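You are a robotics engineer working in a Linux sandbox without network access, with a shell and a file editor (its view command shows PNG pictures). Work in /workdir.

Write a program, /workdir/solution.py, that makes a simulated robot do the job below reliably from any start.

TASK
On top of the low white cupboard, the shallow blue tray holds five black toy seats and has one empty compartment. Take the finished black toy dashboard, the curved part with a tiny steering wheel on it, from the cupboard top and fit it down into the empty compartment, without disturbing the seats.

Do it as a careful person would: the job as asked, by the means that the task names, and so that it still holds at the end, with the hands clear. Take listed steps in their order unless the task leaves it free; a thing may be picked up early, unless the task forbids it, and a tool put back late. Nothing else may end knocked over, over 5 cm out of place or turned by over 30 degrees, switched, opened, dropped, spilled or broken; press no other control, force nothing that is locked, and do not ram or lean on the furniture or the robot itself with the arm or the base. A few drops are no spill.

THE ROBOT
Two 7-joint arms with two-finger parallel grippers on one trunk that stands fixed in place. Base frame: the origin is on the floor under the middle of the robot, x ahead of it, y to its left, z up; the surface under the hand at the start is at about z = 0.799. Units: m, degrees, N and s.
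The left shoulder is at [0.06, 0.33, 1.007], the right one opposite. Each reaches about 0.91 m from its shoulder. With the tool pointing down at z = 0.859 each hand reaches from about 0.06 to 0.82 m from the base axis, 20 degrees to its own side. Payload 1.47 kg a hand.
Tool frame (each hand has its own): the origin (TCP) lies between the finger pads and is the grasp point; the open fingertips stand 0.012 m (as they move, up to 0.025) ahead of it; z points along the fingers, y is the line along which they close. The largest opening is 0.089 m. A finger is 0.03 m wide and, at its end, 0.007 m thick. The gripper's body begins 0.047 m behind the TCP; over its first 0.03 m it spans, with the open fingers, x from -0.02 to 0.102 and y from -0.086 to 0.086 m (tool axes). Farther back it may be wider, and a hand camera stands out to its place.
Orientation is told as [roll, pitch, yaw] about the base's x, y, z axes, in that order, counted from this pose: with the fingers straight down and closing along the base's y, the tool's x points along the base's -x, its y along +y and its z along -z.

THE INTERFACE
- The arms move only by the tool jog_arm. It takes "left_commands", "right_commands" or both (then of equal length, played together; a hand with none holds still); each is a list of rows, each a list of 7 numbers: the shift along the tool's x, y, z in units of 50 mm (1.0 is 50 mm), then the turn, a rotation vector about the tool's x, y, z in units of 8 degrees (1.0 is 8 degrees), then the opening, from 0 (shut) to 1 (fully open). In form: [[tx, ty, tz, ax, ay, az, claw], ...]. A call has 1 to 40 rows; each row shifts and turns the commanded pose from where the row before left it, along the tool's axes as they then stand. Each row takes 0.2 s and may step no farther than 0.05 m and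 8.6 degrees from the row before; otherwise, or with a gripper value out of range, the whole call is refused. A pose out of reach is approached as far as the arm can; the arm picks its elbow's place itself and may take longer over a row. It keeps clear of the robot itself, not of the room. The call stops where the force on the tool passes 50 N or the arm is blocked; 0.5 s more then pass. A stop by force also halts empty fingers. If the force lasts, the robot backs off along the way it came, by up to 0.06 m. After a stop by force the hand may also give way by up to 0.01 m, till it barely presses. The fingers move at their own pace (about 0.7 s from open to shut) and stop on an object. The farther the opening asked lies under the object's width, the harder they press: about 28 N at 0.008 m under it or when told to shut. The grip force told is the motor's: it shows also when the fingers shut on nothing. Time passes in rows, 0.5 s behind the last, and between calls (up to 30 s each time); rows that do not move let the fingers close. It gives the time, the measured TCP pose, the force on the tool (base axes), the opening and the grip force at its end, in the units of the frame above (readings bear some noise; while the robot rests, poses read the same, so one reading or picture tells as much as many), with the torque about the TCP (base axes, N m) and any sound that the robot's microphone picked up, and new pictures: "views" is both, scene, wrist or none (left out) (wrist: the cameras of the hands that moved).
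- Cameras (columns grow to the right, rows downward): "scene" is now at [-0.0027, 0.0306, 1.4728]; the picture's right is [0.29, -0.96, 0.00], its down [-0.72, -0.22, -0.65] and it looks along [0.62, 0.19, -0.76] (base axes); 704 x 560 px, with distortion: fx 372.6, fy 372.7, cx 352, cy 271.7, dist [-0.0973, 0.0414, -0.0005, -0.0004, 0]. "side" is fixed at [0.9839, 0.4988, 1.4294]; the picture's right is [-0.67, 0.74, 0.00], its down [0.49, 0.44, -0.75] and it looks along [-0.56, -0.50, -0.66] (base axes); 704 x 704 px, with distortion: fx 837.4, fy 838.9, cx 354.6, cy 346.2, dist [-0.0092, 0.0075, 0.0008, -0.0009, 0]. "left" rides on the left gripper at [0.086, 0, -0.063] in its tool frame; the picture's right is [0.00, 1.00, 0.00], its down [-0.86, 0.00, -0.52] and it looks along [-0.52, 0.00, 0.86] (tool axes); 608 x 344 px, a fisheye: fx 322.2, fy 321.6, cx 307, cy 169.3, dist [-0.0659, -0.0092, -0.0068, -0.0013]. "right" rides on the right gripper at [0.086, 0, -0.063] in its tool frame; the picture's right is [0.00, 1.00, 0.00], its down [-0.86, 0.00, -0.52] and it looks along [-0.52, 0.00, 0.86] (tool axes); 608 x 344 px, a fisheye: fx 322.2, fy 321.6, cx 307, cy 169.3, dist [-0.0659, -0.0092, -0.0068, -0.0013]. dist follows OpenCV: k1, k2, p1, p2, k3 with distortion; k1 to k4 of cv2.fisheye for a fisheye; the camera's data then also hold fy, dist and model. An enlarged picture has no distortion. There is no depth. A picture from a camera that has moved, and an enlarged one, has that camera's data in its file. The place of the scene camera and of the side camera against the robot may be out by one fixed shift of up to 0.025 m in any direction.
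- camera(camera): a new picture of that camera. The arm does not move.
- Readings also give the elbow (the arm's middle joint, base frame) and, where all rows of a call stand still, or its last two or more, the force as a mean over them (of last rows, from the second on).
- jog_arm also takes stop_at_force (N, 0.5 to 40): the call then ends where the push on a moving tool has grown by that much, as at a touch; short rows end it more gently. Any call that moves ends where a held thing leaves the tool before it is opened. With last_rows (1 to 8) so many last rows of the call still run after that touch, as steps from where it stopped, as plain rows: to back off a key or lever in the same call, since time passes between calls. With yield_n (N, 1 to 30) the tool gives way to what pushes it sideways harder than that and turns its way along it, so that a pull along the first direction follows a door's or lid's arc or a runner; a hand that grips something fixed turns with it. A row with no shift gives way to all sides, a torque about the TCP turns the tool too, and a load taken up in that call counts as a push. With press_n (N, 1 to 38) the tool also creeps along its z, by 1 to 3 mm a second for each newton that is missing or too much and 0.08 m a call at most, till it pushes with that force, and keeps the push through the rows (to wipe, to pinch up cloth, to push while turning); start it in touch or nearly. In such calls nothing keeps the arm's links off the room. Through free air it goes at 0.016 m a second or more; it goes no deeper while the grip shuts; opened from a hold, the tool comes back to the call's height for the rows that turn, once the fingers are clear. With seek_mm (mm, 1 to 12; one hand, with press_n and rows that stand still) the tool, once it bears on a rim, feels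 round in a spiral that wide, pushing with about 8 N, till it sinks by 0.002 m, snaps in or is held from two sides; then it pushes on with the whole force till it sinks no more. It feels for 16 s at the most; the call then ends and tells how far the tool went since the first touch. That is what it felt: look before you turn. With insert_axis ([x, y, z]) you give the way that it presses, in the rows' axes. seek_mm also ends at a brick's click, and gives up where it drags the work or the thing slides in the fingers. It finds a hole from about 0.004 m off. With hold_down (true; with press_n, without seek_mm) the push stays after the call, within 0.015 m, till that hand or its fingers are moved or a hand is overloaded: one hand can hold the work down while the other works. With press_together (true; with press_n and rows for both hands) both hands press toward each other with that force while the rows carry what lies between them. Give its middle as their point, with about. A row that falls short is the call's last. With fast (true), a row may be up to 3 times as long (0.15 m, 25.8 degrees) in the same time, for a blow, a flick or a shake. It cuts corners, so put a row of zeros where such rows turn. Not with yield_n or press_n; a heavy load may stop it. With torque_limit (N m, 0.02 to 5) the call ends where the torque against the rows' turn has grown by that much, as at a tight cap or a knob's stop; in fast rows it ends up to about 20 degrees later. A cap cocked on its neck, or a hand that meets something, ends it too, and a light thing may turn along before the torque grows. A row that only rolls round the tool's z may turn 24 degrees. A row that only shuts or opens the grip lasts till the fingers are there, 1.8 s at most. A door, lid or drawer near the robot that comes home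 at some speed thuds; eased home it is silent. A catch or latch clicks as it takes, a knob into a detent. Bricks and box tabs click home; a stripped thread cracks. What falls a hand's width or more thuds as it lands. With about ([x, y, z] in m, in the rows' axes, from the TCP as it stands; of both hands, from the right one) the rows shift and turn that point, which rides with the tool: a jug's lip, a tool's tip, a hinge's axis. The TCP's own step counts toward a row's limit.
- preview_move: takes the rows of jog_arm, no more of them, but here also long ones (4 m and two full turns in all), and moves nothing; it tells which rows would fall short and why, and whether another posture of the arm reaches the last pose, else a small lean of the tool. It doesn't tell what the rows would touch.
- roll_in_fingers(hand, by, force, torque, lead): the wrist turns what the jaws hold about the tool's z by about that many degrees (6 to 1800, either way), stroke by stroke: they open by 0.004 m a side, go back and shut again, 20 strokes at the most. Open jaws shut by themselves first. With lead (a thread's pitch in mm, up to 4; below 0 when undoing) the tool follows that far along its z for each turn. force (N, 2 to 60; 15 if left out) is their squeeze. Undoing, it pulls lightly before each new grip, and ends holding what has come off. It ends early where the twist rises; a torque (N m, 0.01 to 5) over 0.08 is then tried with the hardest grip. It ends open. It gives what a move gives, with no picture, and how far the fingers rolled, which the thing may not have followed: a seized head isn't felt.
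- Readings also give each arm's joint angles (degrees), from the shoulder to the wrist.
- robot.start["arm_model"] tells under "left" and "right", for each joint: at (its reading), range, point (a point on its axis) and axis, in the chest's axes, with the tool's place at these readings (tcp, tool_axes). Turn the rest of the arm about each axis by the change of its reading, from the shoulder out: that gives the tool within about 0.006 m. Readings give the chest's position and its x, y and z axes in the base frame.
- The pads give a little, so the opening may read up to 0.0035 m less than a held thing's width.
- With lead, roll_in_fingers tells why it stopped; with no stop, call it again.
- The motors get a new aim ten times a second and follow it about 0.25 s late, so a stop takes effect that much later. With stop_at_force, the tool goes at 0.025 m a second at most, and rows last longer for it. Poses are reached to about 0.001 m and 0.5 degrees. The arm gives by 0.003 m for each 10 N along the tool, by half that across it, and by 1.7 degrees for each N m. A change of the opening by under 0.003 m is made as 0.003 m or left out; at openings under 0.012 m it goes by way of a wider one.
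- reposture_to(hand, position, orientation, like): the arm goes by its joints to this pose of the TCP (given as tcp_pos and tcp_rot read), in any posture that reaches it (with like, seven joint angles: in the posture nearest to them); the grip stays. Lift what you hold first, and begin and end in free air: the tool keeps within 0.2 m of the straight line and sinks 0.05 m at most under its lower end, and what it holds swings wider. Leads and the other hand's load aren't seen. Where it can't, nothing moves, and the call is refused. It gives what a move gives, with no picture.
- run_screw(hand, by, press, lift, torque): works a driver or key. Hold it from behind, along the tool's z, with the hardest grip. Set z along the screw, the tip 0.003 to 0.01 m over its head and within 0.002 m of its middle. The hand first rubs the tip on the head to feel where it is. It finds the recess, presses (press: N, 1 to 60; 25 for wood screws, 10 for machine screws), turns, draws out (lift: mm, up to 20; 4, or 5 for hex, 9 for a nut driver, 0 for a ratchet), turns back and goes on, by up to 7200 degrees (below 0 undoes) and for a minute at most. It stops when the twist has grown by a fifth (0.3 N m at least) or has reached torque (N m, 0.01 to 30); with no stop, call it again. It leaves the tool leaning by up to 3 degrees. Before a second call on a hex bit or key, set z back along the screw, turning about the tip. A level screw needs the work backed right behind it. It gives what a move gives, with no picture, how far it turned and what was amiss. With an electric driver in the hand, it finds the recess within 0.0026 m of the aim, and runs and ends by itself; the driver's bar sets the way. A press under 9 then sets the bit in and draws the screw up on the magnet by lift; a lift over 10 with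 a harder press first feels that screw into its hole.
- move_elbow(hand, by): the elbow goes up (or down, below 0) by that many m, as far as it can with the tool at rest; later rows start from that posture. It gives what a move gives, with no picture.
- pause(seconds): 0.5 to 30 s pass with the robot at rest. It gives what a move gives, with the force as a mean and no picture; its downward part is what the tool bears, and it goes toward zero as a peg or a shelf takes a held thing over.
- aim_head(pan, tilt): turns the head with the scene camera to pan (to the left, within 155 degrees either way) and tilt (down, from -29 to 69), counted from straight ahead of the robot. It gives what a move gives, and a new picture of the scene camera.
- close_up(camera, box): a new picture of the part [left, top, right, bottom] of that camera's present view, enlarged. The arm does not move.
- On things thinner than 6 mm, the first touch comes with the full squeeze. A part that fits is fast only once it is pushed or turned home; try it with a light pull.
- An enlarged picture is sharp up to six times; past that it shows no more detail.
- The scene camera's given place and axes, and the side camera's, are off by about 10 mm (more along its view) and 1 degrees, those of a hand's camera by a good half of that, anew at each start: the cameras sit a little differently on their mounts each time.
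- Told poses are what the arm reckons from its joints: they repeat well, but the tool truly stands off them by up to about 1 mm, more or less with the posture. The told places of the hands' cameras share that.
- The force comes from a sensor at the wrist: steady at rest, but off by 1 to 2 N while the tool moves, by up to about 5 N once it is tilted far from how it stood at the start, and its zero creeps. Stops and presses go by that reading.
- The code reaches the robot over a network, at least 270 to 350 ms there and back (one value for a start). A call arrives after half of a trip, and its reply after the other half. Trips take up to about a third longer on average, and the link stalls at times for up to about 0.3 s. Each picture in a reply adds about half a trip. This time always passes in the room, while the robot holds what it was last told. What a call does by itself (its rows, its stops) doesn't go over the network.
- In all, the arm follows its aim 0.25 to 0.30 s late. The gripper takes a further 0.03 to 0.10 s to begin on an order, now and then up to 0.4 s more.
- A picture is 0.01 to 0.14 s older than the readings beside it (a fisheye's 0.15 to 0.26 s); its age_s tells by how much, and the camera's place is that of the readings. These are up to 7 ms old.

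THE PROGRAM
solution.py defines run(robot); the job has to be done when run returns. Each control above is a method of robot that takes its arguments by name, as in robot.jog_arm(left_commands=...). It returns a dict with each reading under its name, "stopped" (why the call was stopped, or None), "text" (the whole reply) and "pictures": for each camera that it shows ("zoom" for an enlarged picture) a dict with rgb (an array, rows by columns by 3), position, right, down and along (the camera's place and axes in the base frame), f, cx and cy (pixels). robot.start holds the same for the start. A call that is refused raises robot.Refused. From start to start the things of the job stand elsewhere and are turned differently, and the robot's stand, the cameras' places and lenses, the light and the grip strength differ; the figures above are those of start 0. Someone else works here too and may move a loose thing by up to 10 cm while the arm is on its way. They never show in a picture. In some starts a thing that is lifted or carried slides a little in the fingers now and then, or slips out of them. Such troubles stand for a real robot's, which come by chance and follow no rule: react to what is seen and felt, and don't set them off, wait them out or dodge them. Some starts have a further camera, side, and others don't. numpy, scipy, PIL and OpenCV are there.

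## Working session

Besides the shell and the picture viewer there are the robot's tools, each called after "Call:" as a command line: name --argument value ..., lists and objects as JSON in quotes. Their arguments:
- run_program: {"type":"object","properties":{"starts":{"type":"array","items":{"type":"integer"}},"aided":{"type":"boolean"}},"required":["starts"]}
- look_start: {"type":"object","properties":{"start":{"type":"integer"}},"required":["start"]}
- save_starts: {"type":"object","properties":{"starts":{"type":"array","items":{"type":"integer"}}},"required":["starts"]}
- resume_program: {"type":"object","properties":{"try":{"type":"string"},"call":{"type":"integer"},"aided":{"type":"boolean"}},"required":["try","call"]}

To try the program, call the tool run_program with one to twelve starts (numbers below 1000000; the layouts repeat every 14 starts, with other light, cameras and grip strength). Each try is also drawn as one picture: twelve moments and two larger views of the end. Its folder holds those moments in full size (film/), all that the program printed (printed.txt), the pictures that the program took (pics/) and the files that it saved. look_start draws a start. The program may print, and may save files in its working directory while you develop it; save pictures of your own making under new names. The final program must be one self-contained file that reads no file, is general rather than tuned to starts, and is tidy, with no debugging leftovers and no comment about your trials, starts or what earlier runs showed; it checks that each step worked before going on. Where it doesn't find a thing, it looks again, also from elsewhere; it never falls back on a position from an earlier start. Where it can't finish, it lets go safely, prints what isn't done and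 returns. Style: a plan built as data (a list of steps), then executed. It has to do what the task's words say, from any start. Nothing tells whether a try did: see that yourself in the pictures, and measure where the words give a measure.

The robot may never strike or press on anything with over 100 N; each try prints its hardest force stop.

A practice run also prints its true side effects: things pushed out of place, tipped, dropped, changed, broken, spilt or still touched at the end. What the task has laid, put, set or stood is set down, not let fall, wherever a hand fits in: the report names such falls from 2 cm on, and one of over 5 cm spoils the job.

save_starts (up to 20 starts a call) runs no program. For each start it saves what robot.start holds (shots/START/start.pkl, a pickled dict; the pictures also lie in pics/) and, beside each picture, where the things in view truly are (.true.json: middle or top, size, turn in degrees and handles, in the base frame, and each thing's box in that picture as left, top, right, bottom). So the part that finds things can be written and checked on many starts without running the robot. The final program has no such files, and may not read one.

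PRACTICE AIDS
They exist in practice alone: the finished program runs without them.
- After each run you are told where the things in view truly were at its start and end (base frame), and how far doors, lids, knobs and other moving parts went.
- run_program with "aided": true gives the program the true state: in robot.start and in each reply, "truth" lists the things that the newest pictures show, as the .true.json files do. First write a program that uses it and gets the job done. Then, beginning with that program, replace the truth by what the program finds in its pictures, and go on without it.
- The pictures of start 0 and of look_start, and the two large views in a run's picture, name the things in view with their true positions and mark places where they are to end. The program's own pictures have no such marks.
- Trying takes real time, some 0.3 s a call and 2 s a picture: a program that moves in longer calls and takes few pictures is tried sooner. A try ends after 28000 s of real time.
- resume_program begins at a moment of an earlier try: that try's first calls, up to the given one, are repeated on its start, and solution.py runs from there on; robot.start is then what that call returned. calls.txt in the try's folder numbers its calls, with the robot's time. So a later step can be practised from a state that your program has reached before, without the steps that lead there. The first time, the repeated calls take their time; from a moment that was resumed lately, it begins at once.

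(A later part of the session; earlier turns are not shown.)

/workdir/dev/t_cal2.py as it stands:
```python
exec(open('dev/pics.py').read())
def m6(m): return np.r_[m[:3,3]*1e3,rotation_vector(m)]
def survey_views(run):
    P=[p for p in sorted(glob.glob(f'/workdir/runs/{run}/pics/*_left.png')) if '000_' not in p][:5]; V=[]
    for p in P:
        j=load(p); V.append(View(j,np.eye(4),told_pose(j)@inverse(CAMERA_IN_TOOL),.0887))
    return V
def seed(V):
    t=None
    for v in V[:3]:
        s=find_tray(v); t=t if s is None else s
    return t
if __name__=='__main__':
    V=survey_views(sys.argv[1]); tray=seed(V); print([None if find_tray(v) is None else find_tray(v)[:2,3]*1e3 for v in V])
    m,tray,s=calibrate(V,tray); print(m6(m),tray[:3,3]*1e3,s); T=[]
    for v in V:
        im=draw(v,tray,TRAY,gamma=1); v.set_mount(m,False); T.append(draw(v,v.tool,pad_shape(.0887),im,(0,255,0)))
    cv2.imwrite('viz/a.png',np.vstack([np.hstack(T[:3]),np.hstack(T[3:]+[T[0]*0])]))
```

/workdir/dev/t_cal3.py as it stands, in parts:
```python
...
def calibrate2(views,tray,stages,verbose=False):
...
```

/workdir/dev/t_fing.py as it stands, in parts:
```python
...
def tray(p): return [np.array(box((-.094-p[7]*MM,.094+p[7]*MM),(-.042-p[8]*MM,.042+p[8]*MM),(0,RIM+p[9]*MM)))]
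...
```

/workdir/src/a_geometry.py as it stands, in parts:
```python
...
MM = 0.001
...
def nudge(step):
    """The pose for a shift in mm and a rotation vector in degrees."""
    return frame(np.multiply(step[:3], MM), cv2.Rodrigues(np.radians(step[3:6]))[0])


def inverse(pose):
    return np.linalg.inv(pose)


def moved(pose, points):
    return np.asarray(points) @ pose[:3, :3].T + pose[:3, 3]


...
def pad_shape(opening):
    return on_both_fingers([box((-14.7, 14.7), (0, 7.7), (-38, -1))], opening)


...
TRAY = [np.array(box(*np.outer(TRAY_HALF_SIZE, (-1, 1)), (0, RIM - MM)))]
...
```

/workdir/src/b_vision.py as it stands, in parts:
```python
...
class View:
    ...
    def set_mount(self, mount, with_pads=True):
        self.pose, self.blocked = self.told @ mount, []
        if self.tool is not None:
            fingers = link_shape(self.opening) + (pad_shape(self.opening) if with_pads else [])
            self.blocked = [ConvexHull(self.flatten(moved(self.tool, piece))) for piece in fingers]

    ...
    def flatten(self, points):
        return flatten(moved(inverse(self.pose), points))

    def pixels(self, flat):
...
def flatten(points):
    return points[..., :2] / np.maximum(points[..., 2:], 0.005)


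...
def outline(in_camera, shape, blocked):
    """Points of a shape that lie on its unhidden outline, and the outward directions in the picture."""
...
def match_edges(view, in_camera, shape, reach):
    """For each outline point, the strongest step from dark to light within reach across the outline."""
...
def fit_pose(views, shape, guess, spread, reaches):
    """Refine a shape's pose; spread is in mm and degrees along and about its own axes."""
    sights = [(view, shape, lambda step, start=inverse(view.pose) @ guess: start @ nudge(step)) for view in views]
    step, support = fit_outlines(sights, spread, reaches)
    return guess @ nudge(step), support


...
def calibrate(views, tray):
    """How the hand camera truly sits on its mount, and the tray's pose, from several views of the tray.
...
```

```bash
cd /workdir; cat > dev/t_cal4.py <<'E'
import sys; A=sys.argv[1:]; sys.argv=['x','99']; exec(open('dev/t_cal3.py').read())
for run in A:
    V=survey_views(run); tray=seed(V)
    for name,st in (('t',[(0,[30,20,12,8,5])]),('tp',[(0,[30,20,12,8,5]),(1,[10,8,6,4,3,3])])):
        m=nudge(calibrate2(V,tray,st)[-1][0]); out=[]
        for v in V:
            v.set_mount(m); p,s=fit_pose([v],TRAY,tray,[20,20,.001,.001,.001,5],[20,10,5,3,3]); out.append(np.r_[p[:2,3]*1e3,np.degrees(np.arctan2(p[1,0],p[0,0]))])
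        out=np.array(out); print(run,name,m6(m),'per view tray',(out-out.mean(0)).round(1).tolist())
    for v in V:
        v.set_mount(m,False); p,s=fit_pose([v],pad_shape(v.opening),v.tool,[3,3,3,1,1,1],[4,3,2,1.5]); print('    pads',m6(inverse(v.tool)@p),round(s,2))
E
python3 dev/t_cal4.py 021_start67 019_start44 021_start62
```

```text
021_start67 t [11.69 -6.13 -8.79 -1.16 -0.88 -1.22] per view tray [[-0.1, -0.3, 0.1], [-0.1, 1.2, 0.8], [0.0, 0.8, -0.4], [-0.7, -1.4, -0.2], [0.9, -0.2, -0.3]]
021_start67 tp [ 2.24  2.74 -8.89  0.41  0.69 -1.93] per view tray [[-1.3, -0.0, -0.3], [-1.0, -0.1, -0.1], [-1.3, 0.8, -0.1], [-1.4, -0.6, 0.5], [5.0, -0.1, 0.0]]
    pads [-0.29 -0.38  1.18  0.4   0.13 -0.66] 0.95
    pads [ 0.03 -0.55  1.46  0.18 -0.05 -0.4 ] 0.45
    pads [-0.32 -0.4   1.27  0.51  0.13 -0.61] 0.71
    pads [-0.17 -0.05  0.08  0.14  0.21 -0.03] 0.55
    pads [-0.13 -0.3   1.06  0.52  0.09 -0.54] 0.59
019_start44 t [  2.69   1.06 -11.93   1.07   0.04   0.25] per view tray [[-0.0, -0.2, 0.1], [0.2, 0.1, -0.2], [0.1, 0.2, 0.1], [-0.0, 0.9, 0.1], [-0.3, -1.1, -0.2]]
019_start44 tp [  1.14  -2.95 -13.96   0.46   0.27   0.29] per view tray [[0.4, 0.5, -0.0], [0.3, -0.0, -0.1], [-0.1, 0.4, 0.0], [-0.3, 0.4, 0.1], [-0.3, -1.3, -0.1]]
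    pads [-0.37  0.22 -3.13 -0.01 -0.    0.07] 0.94
    pads [-0.94  0.78 -2.06 -0.22 -0.02  0.31] 0.54
    pads [-0.38  0.28 -3.11  0.04 -0.03  0.02] 0.59
    pads [-0.59  0.22 -2.95  0.09 -0.01  0.05] 0.53
    pads [-0.65  0.18 -2.89  0.03  0.04  0.04] 0.49
021_start62 t [ 3.73  0.74  2.27  0.02  0.21 -0.02] per view tray [[-0.4, -0.3, -0.1], [0.3, -0.1, -0.0], [0.1, 0.2, -0.0], [0.1, 0.2, 0.1], [-0.2, -0.1, 0.0]]
021_start62 tp [ 3.68  0.62  2.54  0.03  0.22 -0.03] per view tray [[-0.3, -0.3, -0.1], [0.3, -0.2, 0.0], [0.2, 0.3, -0.0], [0.1, 0.1, 0.0], [-0.1, 0.1, 0.0]]
    pads [ 0.08  0.05 -0.28  0.01 -0.    0.  ] 0.97
    pads [ 0.05 -0.01 -0.53  0.09  0.03 -0.08] 0.48
    pads [ 0.1   0.08 -0.24  0.03  0.    0.02] 0.76
    pads [ 0.05  0.14 -0.59 -0.11  0.06  0.16] 0.58
    pads [ 0.11  0.11 -0.25  0.08  0.04  0.05] 0.59
```

```bash
cd /workdir; cat > dev/t_cal5.py <<'E'
import sys; A=sys.argv[1:]; sys.argv=['x','99']; exec(open('dev/t_cal3.py').read()); T=[]
for run in A:
    V=survey_views(run); tray=seed(V); m=nudge(calibrate2(V,tray,[(0,[30,20,12,8,5]),(1,[10,8,6,4,3,3])])[-1][0]); v=V[0]; v.set_mount(m,False)
    print(run,v.picture['f'],v.picture['fy'],v.picture['cx'],v.picture['cy'],v.picture['dist'])
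    im=cv2.resize(((v.rgb[...,::-1]/255)**.5*255).astype('uint8'),None,fx=4,fy=4,interpolation=cv2.INTER_CUBIC)
    ic=inverse(v.pose)@v.tool;pts,nr=outline(ic,pad_shape(v.opening),v.blocked); Q=v.pixels(flatten(moved(ic,pts)))*4+1.5
    for q in Q: cv2.circle(im,tuple(int(round(a)) for a in q),2,(0,0,255),-1)
    T.append(im[800:1376,400:2000][::1])
cv2.imwrite('viz/a.png',cv2.resize(np.vstack(T),None,fx=.8,fy=.8,interpolation=cv2.INTER_AREA))
E
python3 dev/t_cal5.py 019_start44 021_start67
```

```text
019_start44 322.2 321.6 307.0 169.3 [-0.0659, -0.0092, -0.0068, -0.0013]
021_start67 322.2 321.6 307.0 169.3 [-0.0659, -0.0092, -0.0068, -0.0013]
```

View /workdir/viz/a.png

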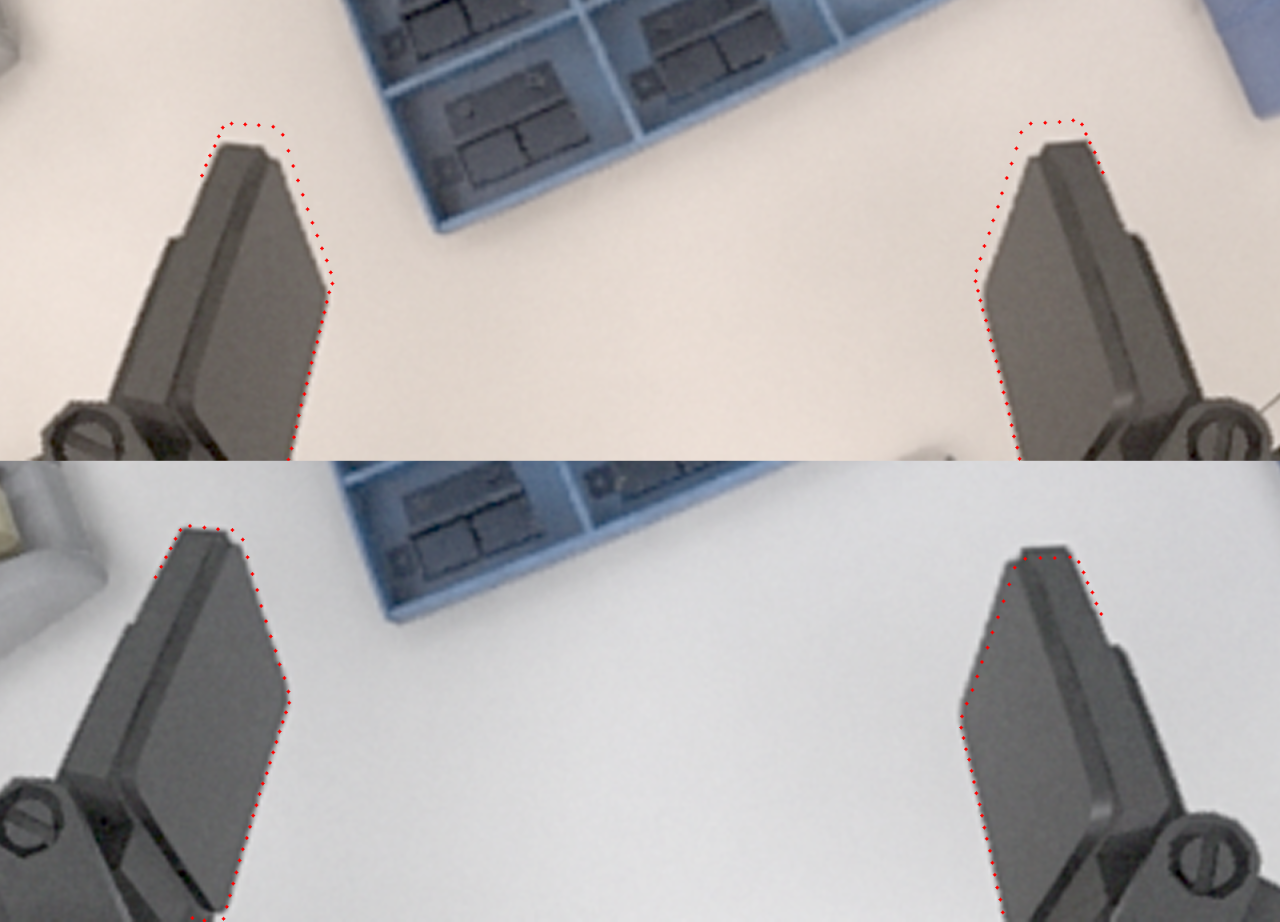

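```bash
cd /workdir; cat > dev/t_cal6.py <<'E'
import sys; A=sys.argv[1:]; sys.argv=['x','99']; exec(open('dev/t_cal3.py').read())
from scipy.optimize import least_squares
def refine(V,m,tray,free):
    # unknowns: mount 6, tray x y z yaw, lens f% cx cy(px) 
    u=np.zeros(13); lens=np.zeros(3); P0=[dict(v.picture) for v in V]
    for it,reach in enumerate([6,4,3,2,2]):
        M=[]
        for v,p0 in zip(V,P0):
            v.picture=dict(p0,f=p0['f']*(1+lens[0]/100),fy=p0['fy']*(1+lens[0]/100),cx=p0['cx']+lens[1],cy=p0['cy']+lens[2]); v.set_mount(m,False)
            for isp,shape,pose in ((0,TRAY,tray),(1,pad_shape(v.opening),v.tool)):
                v.set_mount(m,not isp); ic=inverse(v.pose)@pose; pts,nr,ed,tr=match_edges(v,ic,shape,reach*MM)
                if len(pts)==0: continue
                k=tr>.2; px=v.pixels(ed[k]); n=v.pixels(ed[k]+nr[k]*1e-3)-px; t=v.pixels(ed[k]+nr[k][:,::-1]*(1,-1)*1e-3)-px; n=t[:,::-1]*(1,-1); n/=np.linalg.norm(n,axis=1,keepdims=True)
                M.append((v,p0,isp,pts[k],px,n))
        def res(u,split=False):
            L=lens+u[10:]*free; out=[[],[]]
            for v,p0,isp,pts,px,n in M:
                v.picture=dict(p0,f=p0['f']*(1+L[0]/100),fy=p0['fy']*(1+L[0]/100),cx=p0['cx']+L[1],cy=p0['cy']+L[2])
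                pose=v.tool if isp else tray@nudge([*u[6:9],0,0,u[9]])
                out[isp].append(((v.pixels(flatten(moved(inverse(v.told@m@nudge(u[:6]))@pose,pts)))-px)*n).sum(1))
            out=[np.concatenate(o) for o in out]
            return out if split else np.r_[out[0],out[1]*.5,u*.01]
        u=least_squares(res,np.zeros(13),loss='soft_l1',f_scale=.7,diff_step=None).x; r=res(u,True)
        m=m@nudge(u[:6]); tray=tray@nudge([*u[6:9],0,0,u[9]]); lens=lens+u[10:]*free
    for v,p0 in zip(V,P0): v.picture=p0
    return m6(m),tray[2,3]*1e3,lens,[np.median(abs(x)) for x in r]
for run in A:
    V=survey_views(run); m,tray,s=calibrate(V,seed(V))
    for free in ((0,0,0),(1,0,0),(1,1,1)):
        o=refine(V,m,tray,np.array(free)); print(run[4:],o[0].round(1),'z %.1f'%o[1],o[2].round(1),np.round(o[3],2))
E
python3 dev/t_cal6.py 019_start44 021_start67 021_start62 021_start65 014_start53 021_start64; grep -ho '"f": [0-9.]*' runs/021_*/pics/000_left.json | sort | uniq -c
```

```text
start44 [  0.5  -5.4 -11.6   0.1   0.4   0.2] z 799.3 [0. 0. 0.] [0.32 0.42]
start44 [ 0.5 -5.6 -8.5 -0.   0.4  0.2] z 801.0 [-1.7  0.   0. ] [0.38 0.23]
start44 [ 0.7 -5.1 -9.4 -2.2  1.5  0.2] z 799.6 [-0.8  6.3 12.5] [0.3  0.24]
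start67 [  2.7   2.7 -10.    0.3   0.6  -1.8] z 799.8 [0. 0. 0.] [0.31 0.6 ]
start67 [ 2.7  2.6 -9.9  0.3  0.7 -1.8] z 799.9 [-0.1  0.   0. ] [0.31 0.55]
start67 [  3.9   2.7 -10.5   1.2   2.7  -1.5] z 799.4 [ 0.4 12.4 -4.7] [0.32 0.24]
start62 [ 3.6  0.6  2.7  0.   0.2 -0. ] z 800.2 [0. 0. 0.] [0.19 0.04]
start62 [ 3.6  0.4  3.3 -0.   0.2 -0. ] z 800.6 [-0.3  0.   0. ] [0.17 0.15]
start62 [ 3.6  0.3  3.4  0.1  0.3 -0. ] z 800.6 [-0.4  0.3 -0.9] [0.18 0.19]
start65 [  1.8  -3.  -13.6   0.   -0.2   0.1] z 798.1 [0. 0. 0.] [0.3  0.26]
start65 [  1.9  -3.4 -11.7  -0.1  -0.2   0.2] z 799.3 [-1.  0.  0.] [0.26 0.24]
start65 [  1.7  -3.5 -11.6   0.3  -0.7   0.1] z 799.6 [-1.1 -3.3 -2.1] [0.22 0.25]
start53 [-0.8  5.1 -4.1  0.4  0.7  0.1] z 798.9 [0. 0. 0.] [0.27 0.18]
start53 [-0.7  5.1 -2.3  0.4  0.7  0.2] z 800.5 [-1.3  0.   0. ] [0.37 0.26]
start53 [-0.5  5.5 -2.9 -1.4  1.7  0.1] z 799.6 [-0.7  5.5 10. ] [0.28 0.28]
start64 [ -2.9  -1.3 -14.2   0.1  -0.4   0.1] z 798.8 [0. 0. 0.] [0.26 0.44]
start64 [ -2.8  -2.  -11.6  -0.1  -0.4   0.2] z 799.8 [-1.2  0.   0. ] [0.22 0.22]
start64 [ -2.7  -1.8 -11.8  -0.5   0.2   0.2] z 799.5 [-1.   3.1  2.4] [0.2  0.23]
     12 "f": 322.2
```

```bash
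cd /workdir; ls; ls src dev keep; wc -l src/*; cat dev/build.sh
```

```text
dev
keep
log.txt
pics
runs
shots
solution.py
src
start0
viz
dev:
base.py
brief.sh
build.sh
cal.pkl
cases
clr.py
feats.pkl
he4.npy
hook.py
hull.pkl
kin.py
lib.py
mkset.py
mkset2.py
model.pkl
model.py
pics.py
recon.py
recon2.py
recon3.py
recon4.py
set.pkl
sheet.py
sheet2.py
show.py
show2.py
sum.sh
t_all.py
t_cal.py
t_cal2.py
t_cal3.py
t_cal4.py
t_cal5.py
t_cal6.py
t_cem.py
t_chan.py
t_col.py
t_dash.py
t_fing.py
t_fing2.py
t_head.py
t_hung.py
t_last.py
t_lies.py
t_mask.py
t_near.py
t_off.py
t_one.py
t_plan.py
t_push.py
t_seed.py
t_sel.py
t_sel2.py
t_sel3.py
t_sel4.py
t_seq.py
t_tr.py
t_tray.py
t_up.py
t_var.py
t_wide.py
t_wide2.py
var_mask.pkl
var_plain.pkl
wide0.pkl
wide1.pkl
x_drop.py
x_gentle.py
x_resume.py
x_slip.py

keep:
collect007.py
v2
v3
v4

src:
a_geometry.py
b_vision.py
c_hand.py
d_planner.py
e_job.py
  178 src/a_geometry.py
  392 src/b_vision.py
  137 src/c_hand.py
  121 src/d_planner.py
  292 src/e_job.py
 1120 total
#!/bin/bash
# usage: build.sh [extra files...]
cd /workdir; cat src/[a-e]_*.py "$@" > solution.py; python3 -c "import solution" && wc -l solution.py
```

```bash
cd /workdir; cat src/a_geometry.py src/b_vision.py
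```

```text
"""Fit the toy dashboard into the empty compartment of the blue tray.

The left hand takes the dashboard by its two ends, carries it low over the cupboard top, lowers it
into the mouth of the compartment and lets it settle. Everything is measured with the cameras, by
fitting the outlines of the tray and of the dashboard to the pictures.

Lengths are in metres and angles in degrees. A pose is a 4 x 4 matrix. A shape is a list of convex
pieces, each given by its corners.
"""
import collections
import contextlib
import functools
import itertools

import cv2
import numpy as np
from scipy.ndimage import (binary_closing, binary_dilation, binary_erosion, binary_fill_holes, binary_opening,
                           distance_transform_edt, gaussian_filter1d, map_coordinates)
from scipy.spatial import ConvexHull
from scipy.spatial.transform import Rotation

MM = 0.001
NOMINAL_TOP = 0.7995                                  # height of the cupboard top
WORK_MIDDLE, WORK_HALF_SIZE = (0.65, 0.0), (0.5, 0.7)  # the area in front of the robot that is searched


# ---------------------------------------------------------------------------------------- poses

def frame(position=(0, 0, 0), axes=np.eye(3)):
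    pose = np.eye(4)
    pose[:3, :3], pose[:3, 3] = axes, position
    return pose


def shift(x=0.0, y=0.0, z=0.0):
    return frame((x, y, z))


def turn(axes, angles):
    return frame(axes=Rotation.from_euler(axes, angles, degrees=True).as_matrix())


def nudge(step):
    """The pose for a shift in mm and a rotation vector in degrees."""
    return frame(np.multiply(step[:3], MM), cv2.Rodrigues(np.radians(step[3:6]))[0])


def inverse(pose):
    return np.linalg.inv(pose)


def moved(pose, points):
    return np.asarray(points) @ pose[:3, :3].T + pose[:3, 3]


def unit(vector):
    return np.divide(vector, np.linalg.norm(vector))


def rotation_vector(pose):
    return Rotation.from_matrix(pose[:3, :3]).as_rotvec(degrees=True)


def difference(a, b):
    """The distance and the angle between two poses."""
    return np.linalg.norm(a[:3, 3] - b[:3, 3]), np.linalg.norm(rotation_vector(inverse(a) @ b))


def near(a, b, distance, angle):
    return all(np.less(difference(a, b), (distance, angle)))


def at_height_of(other, pose):
    return shift(z=other[2, 3] - pose[2, 3]) @ pose


def between(a, b, step=0.02, swing=5.0):
    """Evenly spaced poses on the straight way from a to b, without a."""
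    distance, angle = difference(a, b)
    count = int(max(distance / step, angle / swing)) + 1
    spin = rotation_vector(inverse(a) @ b)
    return [shift(*(b - a)[:3, 3] * t) @ a @ nudge([0, 0, 0, *spin * t]) for t in np.arange(1, count + 1) / count]


# --------------------------------------------------------------------------------------- shapes

def box(xs, ys, zs):
    return list(itertools.product(xs, ys, zs))


def dashboard_shape():
    """Lying on its feet and tab: x runs toward the hook, y toward the tab, z up from the surface."""
    half = 25.6
    top = [(half * t, 10.1 - 8.5 * t * t, z) for t in (-1, -.8, -.55, -.28, 0, .28, .55, .8, 1) for z in (6.6, 7.7)]
    face = [(side * x, y, z) for side in (-1, 1) for x, y, z in ((half, -7, 7.6), (15.4, -7, 8.5), (half, -6.8, -1.5))]
    hood = box((-20.5, -3.9), [-7], [7.5]) + box((-15.5, -7.9), [-8.4], (8.4, 10.4)) + [(-12.1, 5, 8)]
    tab = box((-4.3, 4.3), (8, 19.5), (5.6, 7))
    console = box((-3.6, 3.6), (-8.6, -6.5), (-4.7, 7.1))
    wheel = [(-12.1 + 5.6 * np.cos(a), y, 2.2 + 5.6 * np.sin(a)) for a in np.arange(12) * np.pi / 6 for y in (-13.7, -12.9)]
    column = box((-13.8, -10.4), (-13.3, -7), (0.5, 3.9))
    hook = [(x, y, z) for z in (5.5, 6.9)
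            for x, y in ((half, -5.3), (28.2, -5.6), (29.6, -4.8), (30.2, -2.8), (29.7, -1.2), (half, -4.1))]
    feet = [[(side * x, y, z) for x in (half - 1, half)
             for y, z in ((-2.8, -3.8), (-1.8, -3.8), (-7.1, -1.5), (-7.1, 6.6), (1.6, 6.6))] for side in (-1, 1)]
    resting = shift(z=2.8 * MM) @ turn("x", -24)
    return [moved(resting, np.array(piece) * MM) for piece in [top + face, hood, tab, console, wheel, column, hook, *feet]]


def fingertip(opening):
    """How far the fingertips stand ahead of the TCP; they move on an arc."""
    return -0.0299 + np.sqrt(0.055 ** 2 - (opening / 2 - 0.009) ** 2)


def on_both_fingers(pieces, opening):
    return [(np.array(piece) * MM + (0, opening / 2, fingertip(opening))) * (1, side, 1) for piece in pieces for side in (-1, 1)]


def pad_shape(opening):
    return on_both_fingers([box((-14.7, 14.7), (0, 7.7), (-38, -1))], opening)


def link_shape(opening):
    stem = box((-9, 9), (3, 13), (-48, -8))
    link = [(x, y, z) for x in (-9, 9) for y, z in ((13, -36), (28, -48), (39, -58), (47, -73), (45, -80), (24, -104), (0, -48))]
    return on_both_fingers([stem, link], opening)


def hand_shape(opening):
    """Fingers, gripper body, cable plug and wrist, in the tool frame."""
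    body = box((-22, 22), (-51, 51), [-47]) + box((-37, 37), (-51, 51), [-150])
    plug = box((-53, -30), (-18, 18), (-118, -80))
    wrist = [(50 * np.cos(a), 50 * np.sin(a), z) for a in np.arange(8) * np.pi / 4 for z in (-300, -170)]
    return pad_shape(opening) + link_shape(opening) + [np.array(piece) * MM for piece in (body, plug, wrist)]


def skin(shape, spacing=0.008):
    """Points along the edges of a shape."""
    points = []
    for piece in shape:
        edges = {tuple(sorted(edge)) for face in ConvexHull(piece).simplices for edge in itertools.combinations(face, 2)}
        points += [np.linspace(piece[i], piece[j], int(np.linalg.norm(piece[i] - piece[j]) / spacing) + 2) for i, j in edges]
    return np.unique(np.vstack(points).round(4), axis=0)


DASHBOARD = dashboard_shape()
DASHBOARD_CORNERS, DASHBOARD_SKIN = np.vstack(DASHBOARD), skin(DASHBOARD, 2 * MM)

# A way for the dashboard to lie: its pose on a level surface; the point midway between the spots
# where the pads then hold its ends; its width there; the yaws against it at which they may close.
Lie = collections.namedtuple("Lie", "pose contact width skews")
UPRIGHT = Lie(np.eye(4), (0.0023, 0.001, 0.0095), 0.0555, (0, -7, -13))
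UPTURNED = Lie(shift(z=0.0118) @ turn("xy", [208, 3]), (-0.0003, 0.005, 0.0105), 0.0512, (0,))

# The tray's frame lies under its middle, with x along its length.
RIM, FLOOR = 0.016, 0.002
TRAY_HALF_SIZE, CELL_HALF_SIZE = np.array([0.094, 0.042]), np.array([0.030, 0.0195])
TRAY = [np.array(box(*np.outer(TRAY_HALF_SIZE, (-1, 1)), (0, RIM - MM)))]
CELLS = [shift(x, y, FLOOR) for x in (-0.062, 0, 0.062) for y in (-0.0205, 0.0205)]


def lie_of(part):
    return UPRIGHT if part[2, 2] > 0 else UPTURNED


def footprint(part):
    """The middle and the half size of the dashboard's outline from above."""
    corners = moved(part, DASHBOARD_CORNERS)[:, :2]
    return (corners.min(axis=0) + corners.max(axis=0)) / 2, np.ptp(corners, axis=0) / 2


def lowest(part):
    return moved(part, DASHBOARD_CORNERS)[:, 2].min()


def outside(pose, half_size, points):
    """How far points lie outside a level oblong, seen from above; negative within it."""
    return (np.abs(moved(inverse(pose), points)[..., :2]) - half_size).max(axis=-1)


# ------------------------------------------------------------------------------------- pictures

class View:
    """A picture with its camera. Flat coordinates are those of an ideal camera of focal length 1.

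    The mount corrects the camera's told pose. For the hand camera, the tool's pose and the opening
    tell where the fingers block the view.
    """

    def __init__(self, picture, mount=np.eye(4), tool=None, opening=0.0):
        self.picture, self.tool, self.opening = picture, tool, opening
        self.rgb = picture["rgb"].astype(np.float32)
        self.light = cv2.GaussianBlur((self.rgb[..., 0] / 255) ** 1.6, (0, 0), 0.8)
        self.told = told_pose(picture)
        self.set_mount(mount)

    def set_mount(self, mount, with_pads=True):
        self.pose, self.blocked = self.told @ mount, []
        if self.tool is not None:
            fingers = link_shape(self.opening) + (pad_shape(self.opening) if with_pads else [])
            self.blocked = [ConvexHull(self.flatten(moved(self.tool, piece))) for piece in fingers]

    def edges(self):
        """At each pixel the direction of the edge there, with its angle doubled so that its sense does not matter."""
        smooth = cv2.GaussianBlur(self.rgb, (0, 0), 1.5)
        across, down = cv2.Sobel(smooth, -1, 1, 0), cv2.Sobel(smooth, -1, 0, 1)
        doubled = np.dstack([(across ** 2 - down ** 2).sum(axis=-1), (2 * across * down).sum(axis=-1)])
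        energy = (across ** 2 + down ** 2).sum(axis=-1, keepdims=True)
        return doubled / (energy + 3 * np.median(energy) + 1)

    def flatten(self, points):
        return flatten(moved(inverse(self.pose), points))

    def pixels(self, flat):
        picture = self.picture
        radius = np.linalg.norm(flat, axis=-1, keepdims=True) + 1e-9
        if picture.get("model") == "fisheye":
            angle = np.arctan(radius)
            flat = flat * angle / radius * np.polyval([*picture["dist"][::-1], 1], angle ** 2)
        elif picture.get("dist") is not None:
            flat = flat * np.polyval([picture["dist"][1], picture["dist"][0], 1], radius ** 2)
        return flat * (picture["f"], picture.get("fy", picture["f"])) + (picture["cx"], picture["cy"])

    def sample(self, image, flat):
        """An image's values at a 2-D array of flat points; NaN outside the picture."""
        return cv2.remap(image, self.pixels(flat).astype(np.float32), None, cv2.INTER_LINEAR, borderValue=[np.nan] * 4)

    def top_down(self, points):
        """The colours at a 2-D array of points in the room; NaN where they are not in view."""
        flat = self.flatten(points)
        colours = self.sample(self.rgb, flat)
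        colours[covered(self.blocked, flat, 0.02) | (np.linalg.norm(flat, axis=-1) > 1.4)] = np.nan
        return colours


def told_pose(picture):
    axes = np.stack([picture["right"], picture["down"], picture["along"]], axis=1)
    return frame(picture["position"], Rotation.from_matrix(axes).as_matrix())


def flatten(points):
    return points[..., :2] / np.maximum(points[..., 2:], 0.005)


def covered(hulls, points, margin=0.0):
    inside = np.zeros(points.shape[:-1], bool)
    for hull in hulls:
        inside |= (points @ hull.equations[:, :-1].T + hull.equations[:, -1]).max(axis=-1) < margin
    return inside


def grid(centre, half_x, half_y, spacing):
    """A level grid of points round a centre; rows run along x and columns along y."""
    x, y = np.meshgrid(np.arange(-half_x, half_x, spacing), np.arange(-half_y, half_y, spacing), indexing="ij")
    return np.stack([x, y, 0 * x], axis=-1) + centre


def balanced(colours):
    """Colours relative to the white of the cupboard top, which is the brightest large area."""
    seen = colours[np.isfinite(colours[..., 0])]
    if len(seen) == 0:
        return colours
    light = seen.min(axis=1)
    return colours / np.median(seen[light >= np.percentile(light, 75)], axis=0)


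def saturation(colours):
    return 1 - colours.min(axis=-1) / (colours.max(axis=-1) + 1e-6)


def darkness(colours):
    return np.clip((0.75 - colours[..., 0]) / 0.35, 0, 1)


def search(evidence, points, shape, border):
    """Where a shape, with a clear border round it, best covers a map of evidence.

    Gives the best (score, pose) for each yaw, the best first; a score of 1 is a perfect match.
    """
    spacing = points[1, 0, 0] - points[0, 0, 0]
    half = int((np.linalg.norm(np.vstack(shape), axis=1).max() + border) / spacing) + 1
    found = []
    for yaw in range(0, 360, 6):
        blank = np.ones((2 * half + 1, 2 * half + 1), np.uint8)
        for piece in shape:
            corners = moved(turn("z", yaw), piece)[:, 1::-1] / spacing + half
            cv2.fillConvexPoly(blank, cv2.convexHull(np.round(corners * 16).astype(np.int32)), 0, shift=4)
        distance = distance_transform_edt(blank) * spacing
        inside, ring = distance == 0, (distance > 0) & (distance <= border)
        scores = cv2.filter2D(evidence.astype(np.float32), -1, inside / inside.sum() - ring / ring.sum())
        best = np.unravel_index(scores.argmax(), scores.shape)
        found.append((scores[best], shift(*points[best][:2]) @ turn("z", yaw)))
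    return sorted(found, key=lambda match: -match[0])


def outline(in_camera, shape, blocked):
    """Points of a shape that lie on its unhidden outline, and the outward directions in the picture."""
    hulls = [ConvexHull(flatten(moved(in_camera, piece))) for piece in shape]
    corners = np.vstack(shape)
    spacing = np.ptp(corners, axis=0).max() / 60 / moved(in_camera, corners)[:, 2].mean()
    points, normals = [], []
    for piece, hull in zip(shape, hulls):
        for (i, j), line in zip(hull.simplices, hull.equations):
            count = min(round(np.linalg.norm(hull.points[i] - hull.points[j]) / spacing), 100)
            points += [piece[i] + (piece[j] - piece[i]) * (k + 0.5) / count for k in range(count)]
            normals += [line[:2]] * count
    points, normals = np.reshape(points, (-1, 3)), np.reshape(normals, (-1, 2))
    flat = flatten(moved(in_camera, points))
    shown = ~covered(hulls, flat + normals * spacing / 3) & ~covered(blocked, flat, 0.015)
    return points[shown], normals[shown]


def match_edges(view, in_camera, shape, reach):
    """For each outline point, the strongest step from dark to light within reach across the outline."""
    points, normals = outline(in_camera, shape, view.blocked)
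    if len(points) == 0:
        return points, normals, normals, np.zeros(0)
    placed = moved(in_camera, points)
    offsets = np.linspace(-1, 1, 41) * reach / np.maximum(placed[:, 2:], 0.005)
    flat = flatten(placed)[:, None] + normals[:, None] * offsets[..., None]
    profiles = view.sample(view.light, flat)
    seen = np.isfinite(profiles).all(axis=1)
    profiles, flat = profiles[seen], flat[seen]
    best = gaussian_filter1d(profiles, 1.5, axis=1, order=1, mode="nearest").argmax(axis=1)
    rows = np.arange(len(best))
    inner, outer = profiles[rows, np.maximum(best - 8, 0)], profiles[rows, np.minimum(best + 8, 40)]
    return points[seen], normals[seen], flat[rows, best], (outer - inner) / (outer + inner + 0.02)


def fit_outlines(sights, spread, reaches):
    """Fit unknowns so that the outlines of shapes meet the edges in pictures.

    A sight is (view, shape, in_camera), where in_camera(unknowns) is the shape's pose in that camera.
    The spread tells how far from zero each unknown may be expected. Edges are sought within each
    reach (mm) in turn. Gives the unknowns and the share of the outlines that is borne out.
    """
    unknowns, prior = np.zeros(len(spread)), 1 / np.square(spread)

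    def misses(values):
        errors = []
        for (_, _, in_camera), (points, normals, edges, _) in zip(sights, matches):
            placed = moved(in_camera(values), points)
            errors.append(((flatten(placed) - edges) * normals).sum(axis=1) * placed[:, 2] / MM)
        return np.concatenate(errors)

    for reach in reaches:
        matches = [match_edges(view, in_camera(unknowns), shape, reach * MM) for view, shape, in_camera in sights]
        trust = np.clip(np.concatenate([match[3] for match in matches]) / 0.15 - 0.5, 0, 1)
        if trust.sum() < 20:
            return unknowns, 0.0
        for _ in range(3):
            errors = misses(unknowns)
            slopes = np.stack([misses(unknowns + step) - errors for step in np.eye(len(spread)) * 0.01], axis=1) / 0.01
            weights = trust / (1 + (errors / (0.25 * reach)) ** 2)
            unknowns = unknowns - np.linalg.solve(slopes.T * weights @ slopes + np.diag(prior),
                                                  slopes.T * weights @ errors + prior * unknowns)
    return unknowns, np.mean(trust * (np.abs(misses(unknowns)) < 0.4 * reaches[-1]))


def fit_pose(views, shape, guess, spread, reaches):
    """Refine a shape's pose; spread is in mm and degrees along and about its own axes."""
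    sights = [(view, shape, lambda step, start=inverse(view.pose) @ guess: start @ nudge(step)) for view in views]
    step, support = fit_outlines(sights, spread, reaches)
    return guess @ nudge(step), support


def best_fit(fits):
    return max(fits, key=lambda fit: fit[1])


def fit_faint(views, guess, spread):
    """The dashboard's pose and support before the shaded tray, where its edges are faint and of either sense.

    Poses are drawn at random, ever closer round the best so far, and scored by the edges under their outlines.
    """
    random, best = np.random.default_rng(0), np.zeros((1, 6))
    for blur, size in ((4.5, 1), (4.5, 1), (3, 0.6), (3, 0.4), (1.5, 0.3), (1.5, 0.2), (0.5, 0.1), (0.5, 0.06)):
        steps = np.vstack([best, random.choice(best, 1000) + random.normal(size=(1000, 6)) * spread * size])
        turns, support = Rotation.from_rotvec(steps[:, 3:], degrees=True).as_matrix(), 0
        for view in views:
            in_camera = inverse(view.pose) @ guess
            points, normals = outline(in_camera @ nudge(best[0]), DASHBOARD, view.blocked)
            flat = flatten(moved(in_camera, points @ turns.transpose(0, 2, 1) + steps[:, None, :3] * MM))
            seen = np.nan_to_num(view.sample(cv2.GaussianBlur(view.edges, (0, 0), blur), flat))
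            wanted = np.c_[normals[:, 0] ** 2 - normals[:, 1] ** 2, 2 * normals[:, 0] * normals[:, 1]]
            support = support + (seen * wanted).sum(axis=-1).mean(axis=-1) / len(views)
        order = np.argsort(0.01 * np.square(steps / spread).mean(axis=1) - support)
        best = steps[order[:25]]
    return guess @ nudge(best[0]), support[order[0]]


def find_tray(view):
    """The tray's rough pose from one picture: a blue oblong of its size on white ground. None if there is none."""
    spacing, found = 0.003, []
    points = grid((*WORK_MIDDLE, NOMINAL_TOP + RIM / 2), *WORK_HALF_SIZE, spacing)
    colours = balanced(view.top_down(points))
    blue = colours[..., 2] - colours[..., :2].mean(axis=-1) > 0.17 * colours[..., 2] + 0.01
    blue = binary_opening(binary_fill_holes(binary_closing(blue)), iterations=2)
    for contour in cv2.findContours(blue.astype(np.uint8), cv2.RETR_EXTERNAL, cv2.CHAIN_APPROX_SIMPLE)[0]:
        corners = cv2.boxPoints(cv2.minAreaRect(contour))
        width, length = sorted(np.diff(corners[:3, ::-1], axis=0) * spacing, key=np.linalg.norm)
        if 0.16 < np.linalg.norm(length) < 0.23 and 0.065 < np.linalg.norm(width) < 0.14:
            oblong = cv2.fillConvexPoly(np.zeros(blue.shape, np.uint8), corners.astype(np.int32), 1) > 0
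            ground = colours[binary_dilation(oblong, iterations=5) & ~oblong].min(axis=-1) > 0.6
            pose = shift(*points[oblong].mean(axis=0)[:2], NOMINAL_TOP) @ turn("z", np.degrees(np.arctan2(length[1], length[0])))
            found.append((blue[oblong].mean() * ground.mean(), pose))
    score, pose = max(found, key=lambda match: match[0], default=(0, None))
    return pose if score > 0.6 else None


def calibrate(views, tray):
    """How the hand camera truly sits on its mount, and the tray's pose, from several views of the tray.

    The tray alone brings the camera close; the finger pads then tie it to the hand.
    """
    def camera(unknowns, view):
        return inverse(view.told @ mount @ nudge(unknowns))

    def tray_pose(unknowns):
        return tray @ nudge([*unknowns[6:9], 0, 0, unknowns[9]])

    on_tray = [(view, TRAY, lambda u, view=view: camera(u, view) @ tray_pose(u)) for view in views]
    on_pads = [(view, pad_shape(view.opening), lambda u, view=view: camera(u, view) @ view.tool) for view in views]
    mount = np.eye(4)
    for sights, reaches in ((on_tray, [30, 20, 12, 8, 5]), (on_tray + on_pads, [5, 4, 3, 3])):
        for view in views:
            view.set_mount(mount, with_pads=sights is on_tray)
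        unknowns, support = fit_outlines(sights, [6, 6, 6, 1, 1, 1, 20, 20, 0.5, 5], reaches)
        mount, tray = mount @ nudge(unknowns), tray_pose(unknowns)
    for view in views:
        view.set_mount(mount)
    return mount, tray, support


def blueness(view, points):
    colours = np.nan_to_num(view.top_down(points))
    return colours[..., 2] - colours[..., 0]


def find_empty_cell(view, tray):
    """The compartment whose middle looks clearly the bluest, as no seat hides its floor; or None."""
    blue = [blueness(view, moved(tray @ cell, grid((0, 0, 0.008), 0.016, 0.008, MM))).mean() for cell in CELLS]
    return CELLS[np.argmax(blue)] if max(blue) > 1.3 * sorted(blue)[-2] else None


def discount_tray(view, tray):
    """Bring an enlarged view into line with the tray, and blank the edges that the tray accounts for."""
    seen = fit_pose([view], TRAY, tray, [4, 4, 0.001, 0.001, 0.001, 1], [5, 3, 1.5])[0]
    view.pose = tray @ inverse(seen) @ view.pose
    thickness = int(0.0012 * view.picture["f"] / difference(view.pose, tray)[0]) + 1
    hollow = box(*np.outer(CELL_HALF_SIZE, (-1, 1)), (0, RIM - FLOOR))
    for corners in TRAY + [moved(cell, hollow) for cell in CELLS]:
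        for a, b in itertools.combinations(corners, 2):
            if np.count_nonzero(a - b) == 1:
                cv2.line(view.edges, *view.pixels(view.flatten(moved(tray, [a, b]))).round().astype(int).tolist(), 0, thickness)


def find_on_tray(views, room):
    """The dashboard's pose in or by the empty compartment, however it is tipped; or None.

    It must show its outline, hide both the tray's blue and the top's white, and sink into neither.
    """
    def greyness(points):
        """From 0 where the tray or the top shows at some points to 1 where neither does."""
        shades = [(view.top_down(points)[..., 0] < 0.7 * np.percentile(view.rgb[..., 0], 90))
                  * np.clip(1 - blueness(view, points) / max(np.percentile(blueness(view, mouth), 85), 1), 0, 1) for view in views]
        return np.mean(shades, axis=0)

    def merit(part, support):
        sunk = -min(room.tray_clearance(moved(part, DASHBOARD_SKIN)) + MM, lowest(part) - room.top + MM, 0)
        return support + 0.3 * greyness(moved(part, core)).mean() - 0.02 * sunk / MM

    for view in views:
        discount_tray(view, room.tray)
    cell = room.tray @ room.cell
    mouth = moved(cell, grid((0, 0, RIM - FLOOR), *CELL_HALF_SIZE + 0.003, MM))
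    core = 0.7 * skin(DASHBOARD[:1], 0.004)[None] + 0.3 * DASHBOARD[0].mean(axis=0)
    points = grid(cell[:3, 3] + (0, 0, 0.01), 0.075, 0.075, 0.0015)
    unseated = (room.off_tray(points) > 0) | (outside(cell, CELL_HALF_SIZE, points) < 0.006)
    blot = search(greyness(points) * unseated, points, DASHBOARD, 0.007)[0][1]
    tips, fits = [(0, 15), (0, -15)] + [(roll, 0) for roll in range(0, 360, 30)], []
    for spot, flip, tip in itertools.product((cell, blot), (0, 180), tips):
        guess = spot @ turn("xyz", [*tip, flip])
        guess = shift(*spot[:2, 3] - footprint(guess)[0], cell[2, 3] - lowest(guess)) @ guess
        part, support = fit_faint(views, guess, [4, 5, 3, 12, 8, 8])
        fits.append((part, merit(part, support)))
    part, best = best_fit(fits)
    return part if best > 0.5 else None


def find_dashboard(view, room, centre, half_size):
    """The pose of the dashboard where it lies on the cupboard top near a centre, and its support."""
    points = grid((centre[0], centre[1], room.top + 0.007), half_size, half_size, half_size / 100)
    evidence = np.nan_to_num(darkness(balanced(view.top_down(points)))) * room.is_open(points)
    matches = search(evidence, points, DASHBOARD, 0.007)
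    if matches[0][0] < 0.3:
        return None, 0.0
    best = shift(z=room.top) @ matches[0][1]
    guesses = [best @ turn("z", yaw) @ lie.pose for yaw in (0, 180) for lie in (UPRIGHT, UPTURNED)]
    return best_fit(fit_lying([view], guess, [6, 4, 2.5, 1.5]) for guess in guesses)


def fit_lying(views, guess, reaches):
    """Refine the pose of the dashboard where it lies on a level surface."""
    lie = lie_of(guess).pose
    level, support = fit_pose(views, [moved(lie, piece) for piece in DASHBOARD], guess @ inverse(lie),
                              [10, 10, 0.001, 0.001, 0.001, 15], reaches)
    return level @ lie, support


class Room:
    """What stands on the cupboard top: wherever no view shows the bare top, something stands.

    The tray and the yellow dish are low; anything else counts as tall.
    """

    STEP = 0.002
    LOW, TALL, OVERHANG = 0.021, 0.13, 0.005

    def __init__(self, views, tray, cell, part=None):
        """The dashboard, if its pose is given, is left out."""
        self.top, self.tray, self.cell = tray[2, 3], tray, cell
        self.points = grid((*WORK_MIDDLE, self.top), *WORK_HALF_SIZE, self.STEP)
        white = bare = yellow = np.zeros(self.points.shape[:2], bool)
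        for view in views:
            colours = cv2.GaussianBlur(balanced(view.top_down(self.points)), (3, 3), 0.6)
            light, tint = colours.min(axis=-1), saturation(colours)
            white = white | (light > 0.75) & (tint < 0.08)
            bare = bare | (light > 0.6) & (tint < 0.2)
            yellow = yellow | (colours[..., 2] < 0.6 * colours[..., 0]) & (colours[..., 1] > 0.25)
        _, labels, stats, _ = cv2.connectedComponentsWithStats(binary_opening(white, iterations=6).astype(np.uint8))
        largest = labels == 1 + stats[1:, cv2.CC_STAT_AREA].argmax()
        corners = cv2.boxPoints(cv2.minAreaRect(cv2.findNonZero(largest.astype(np.uint8))))
        surface = cv2.fillConvexPoly(np.zeros(largest.shape, np.uint8), corners.astype(np.int32), 1) > 0
        taken = binary_opening(binary_erosion(surface, iterations=8) & ~bare, iterations=2)
        dish = binary_dilation(binary_opening(yellow & taken, iterations=4), iterations=8)
        taken &= self.off_tray(self.points) > 0.012
        if part is not None:
            taken &= ~covered([ConvexHull(moved(part, DASHBOARD_CORNERS)[:, :2])], self.points[..., :2], 0.012)
        self.to_edge, self.to_low = self.distances(~surface), self.distances(taken)
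        self.to_tall = self.distances(binary_opening(taken & ~dish, np.ones((6, 6)))) - self.OVERHANG

    def distances(self, mask):
        if not mask.any():
            return np.ones(mask.shape)
        return (distance_transform_edt(~mask) - distance_transform_edt(mask) + mask - 0.5) * self.STEP

    def at(self, layer, points):
        index = (points[..., :2] - self.points[0, 0, :2]) / self.STEP
        return map_coordinates(layer, np.moveaxis(index, -1, 0), order=1, mode="nearest")

    def off_tray(self, points):
        return outside(self.tray, TRAY_HALF_SIZE, points)

    def is_open(self, points):
        return (self.at(self.to_edge, points) > 0) & (self.off_tray(points) > 0)

    def bare_around(self, points):
        """How far the bare top extends round the spots under some points."""
        return np.min([self.at(self.to_edge, points), self.at(self.to_low, points), self.off_tray(points)])

    def tray_clearance(self, points):
        """The least distance from some points to the tray, in which only the empty compartment is hollow."""
        in_cell = -outside(self.tray @ self.cell, CELL_HALF_SIZE, points)
        return np.max([self.off_tray(points), in_cell, points[..., 2] - self.tray[2, 3] - RIM], axis=0).min(axis=-1)

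    def clearance(self, points):
        """The least distance from some points to the other things that stand about."""
        layers = (self.to_low, self.LOW), (self.to_tall, self.TALL)
        return min(np.maximum(self.at(layer, points), points[..., 2] - self.top - height).min() for layer, height in layers)
```

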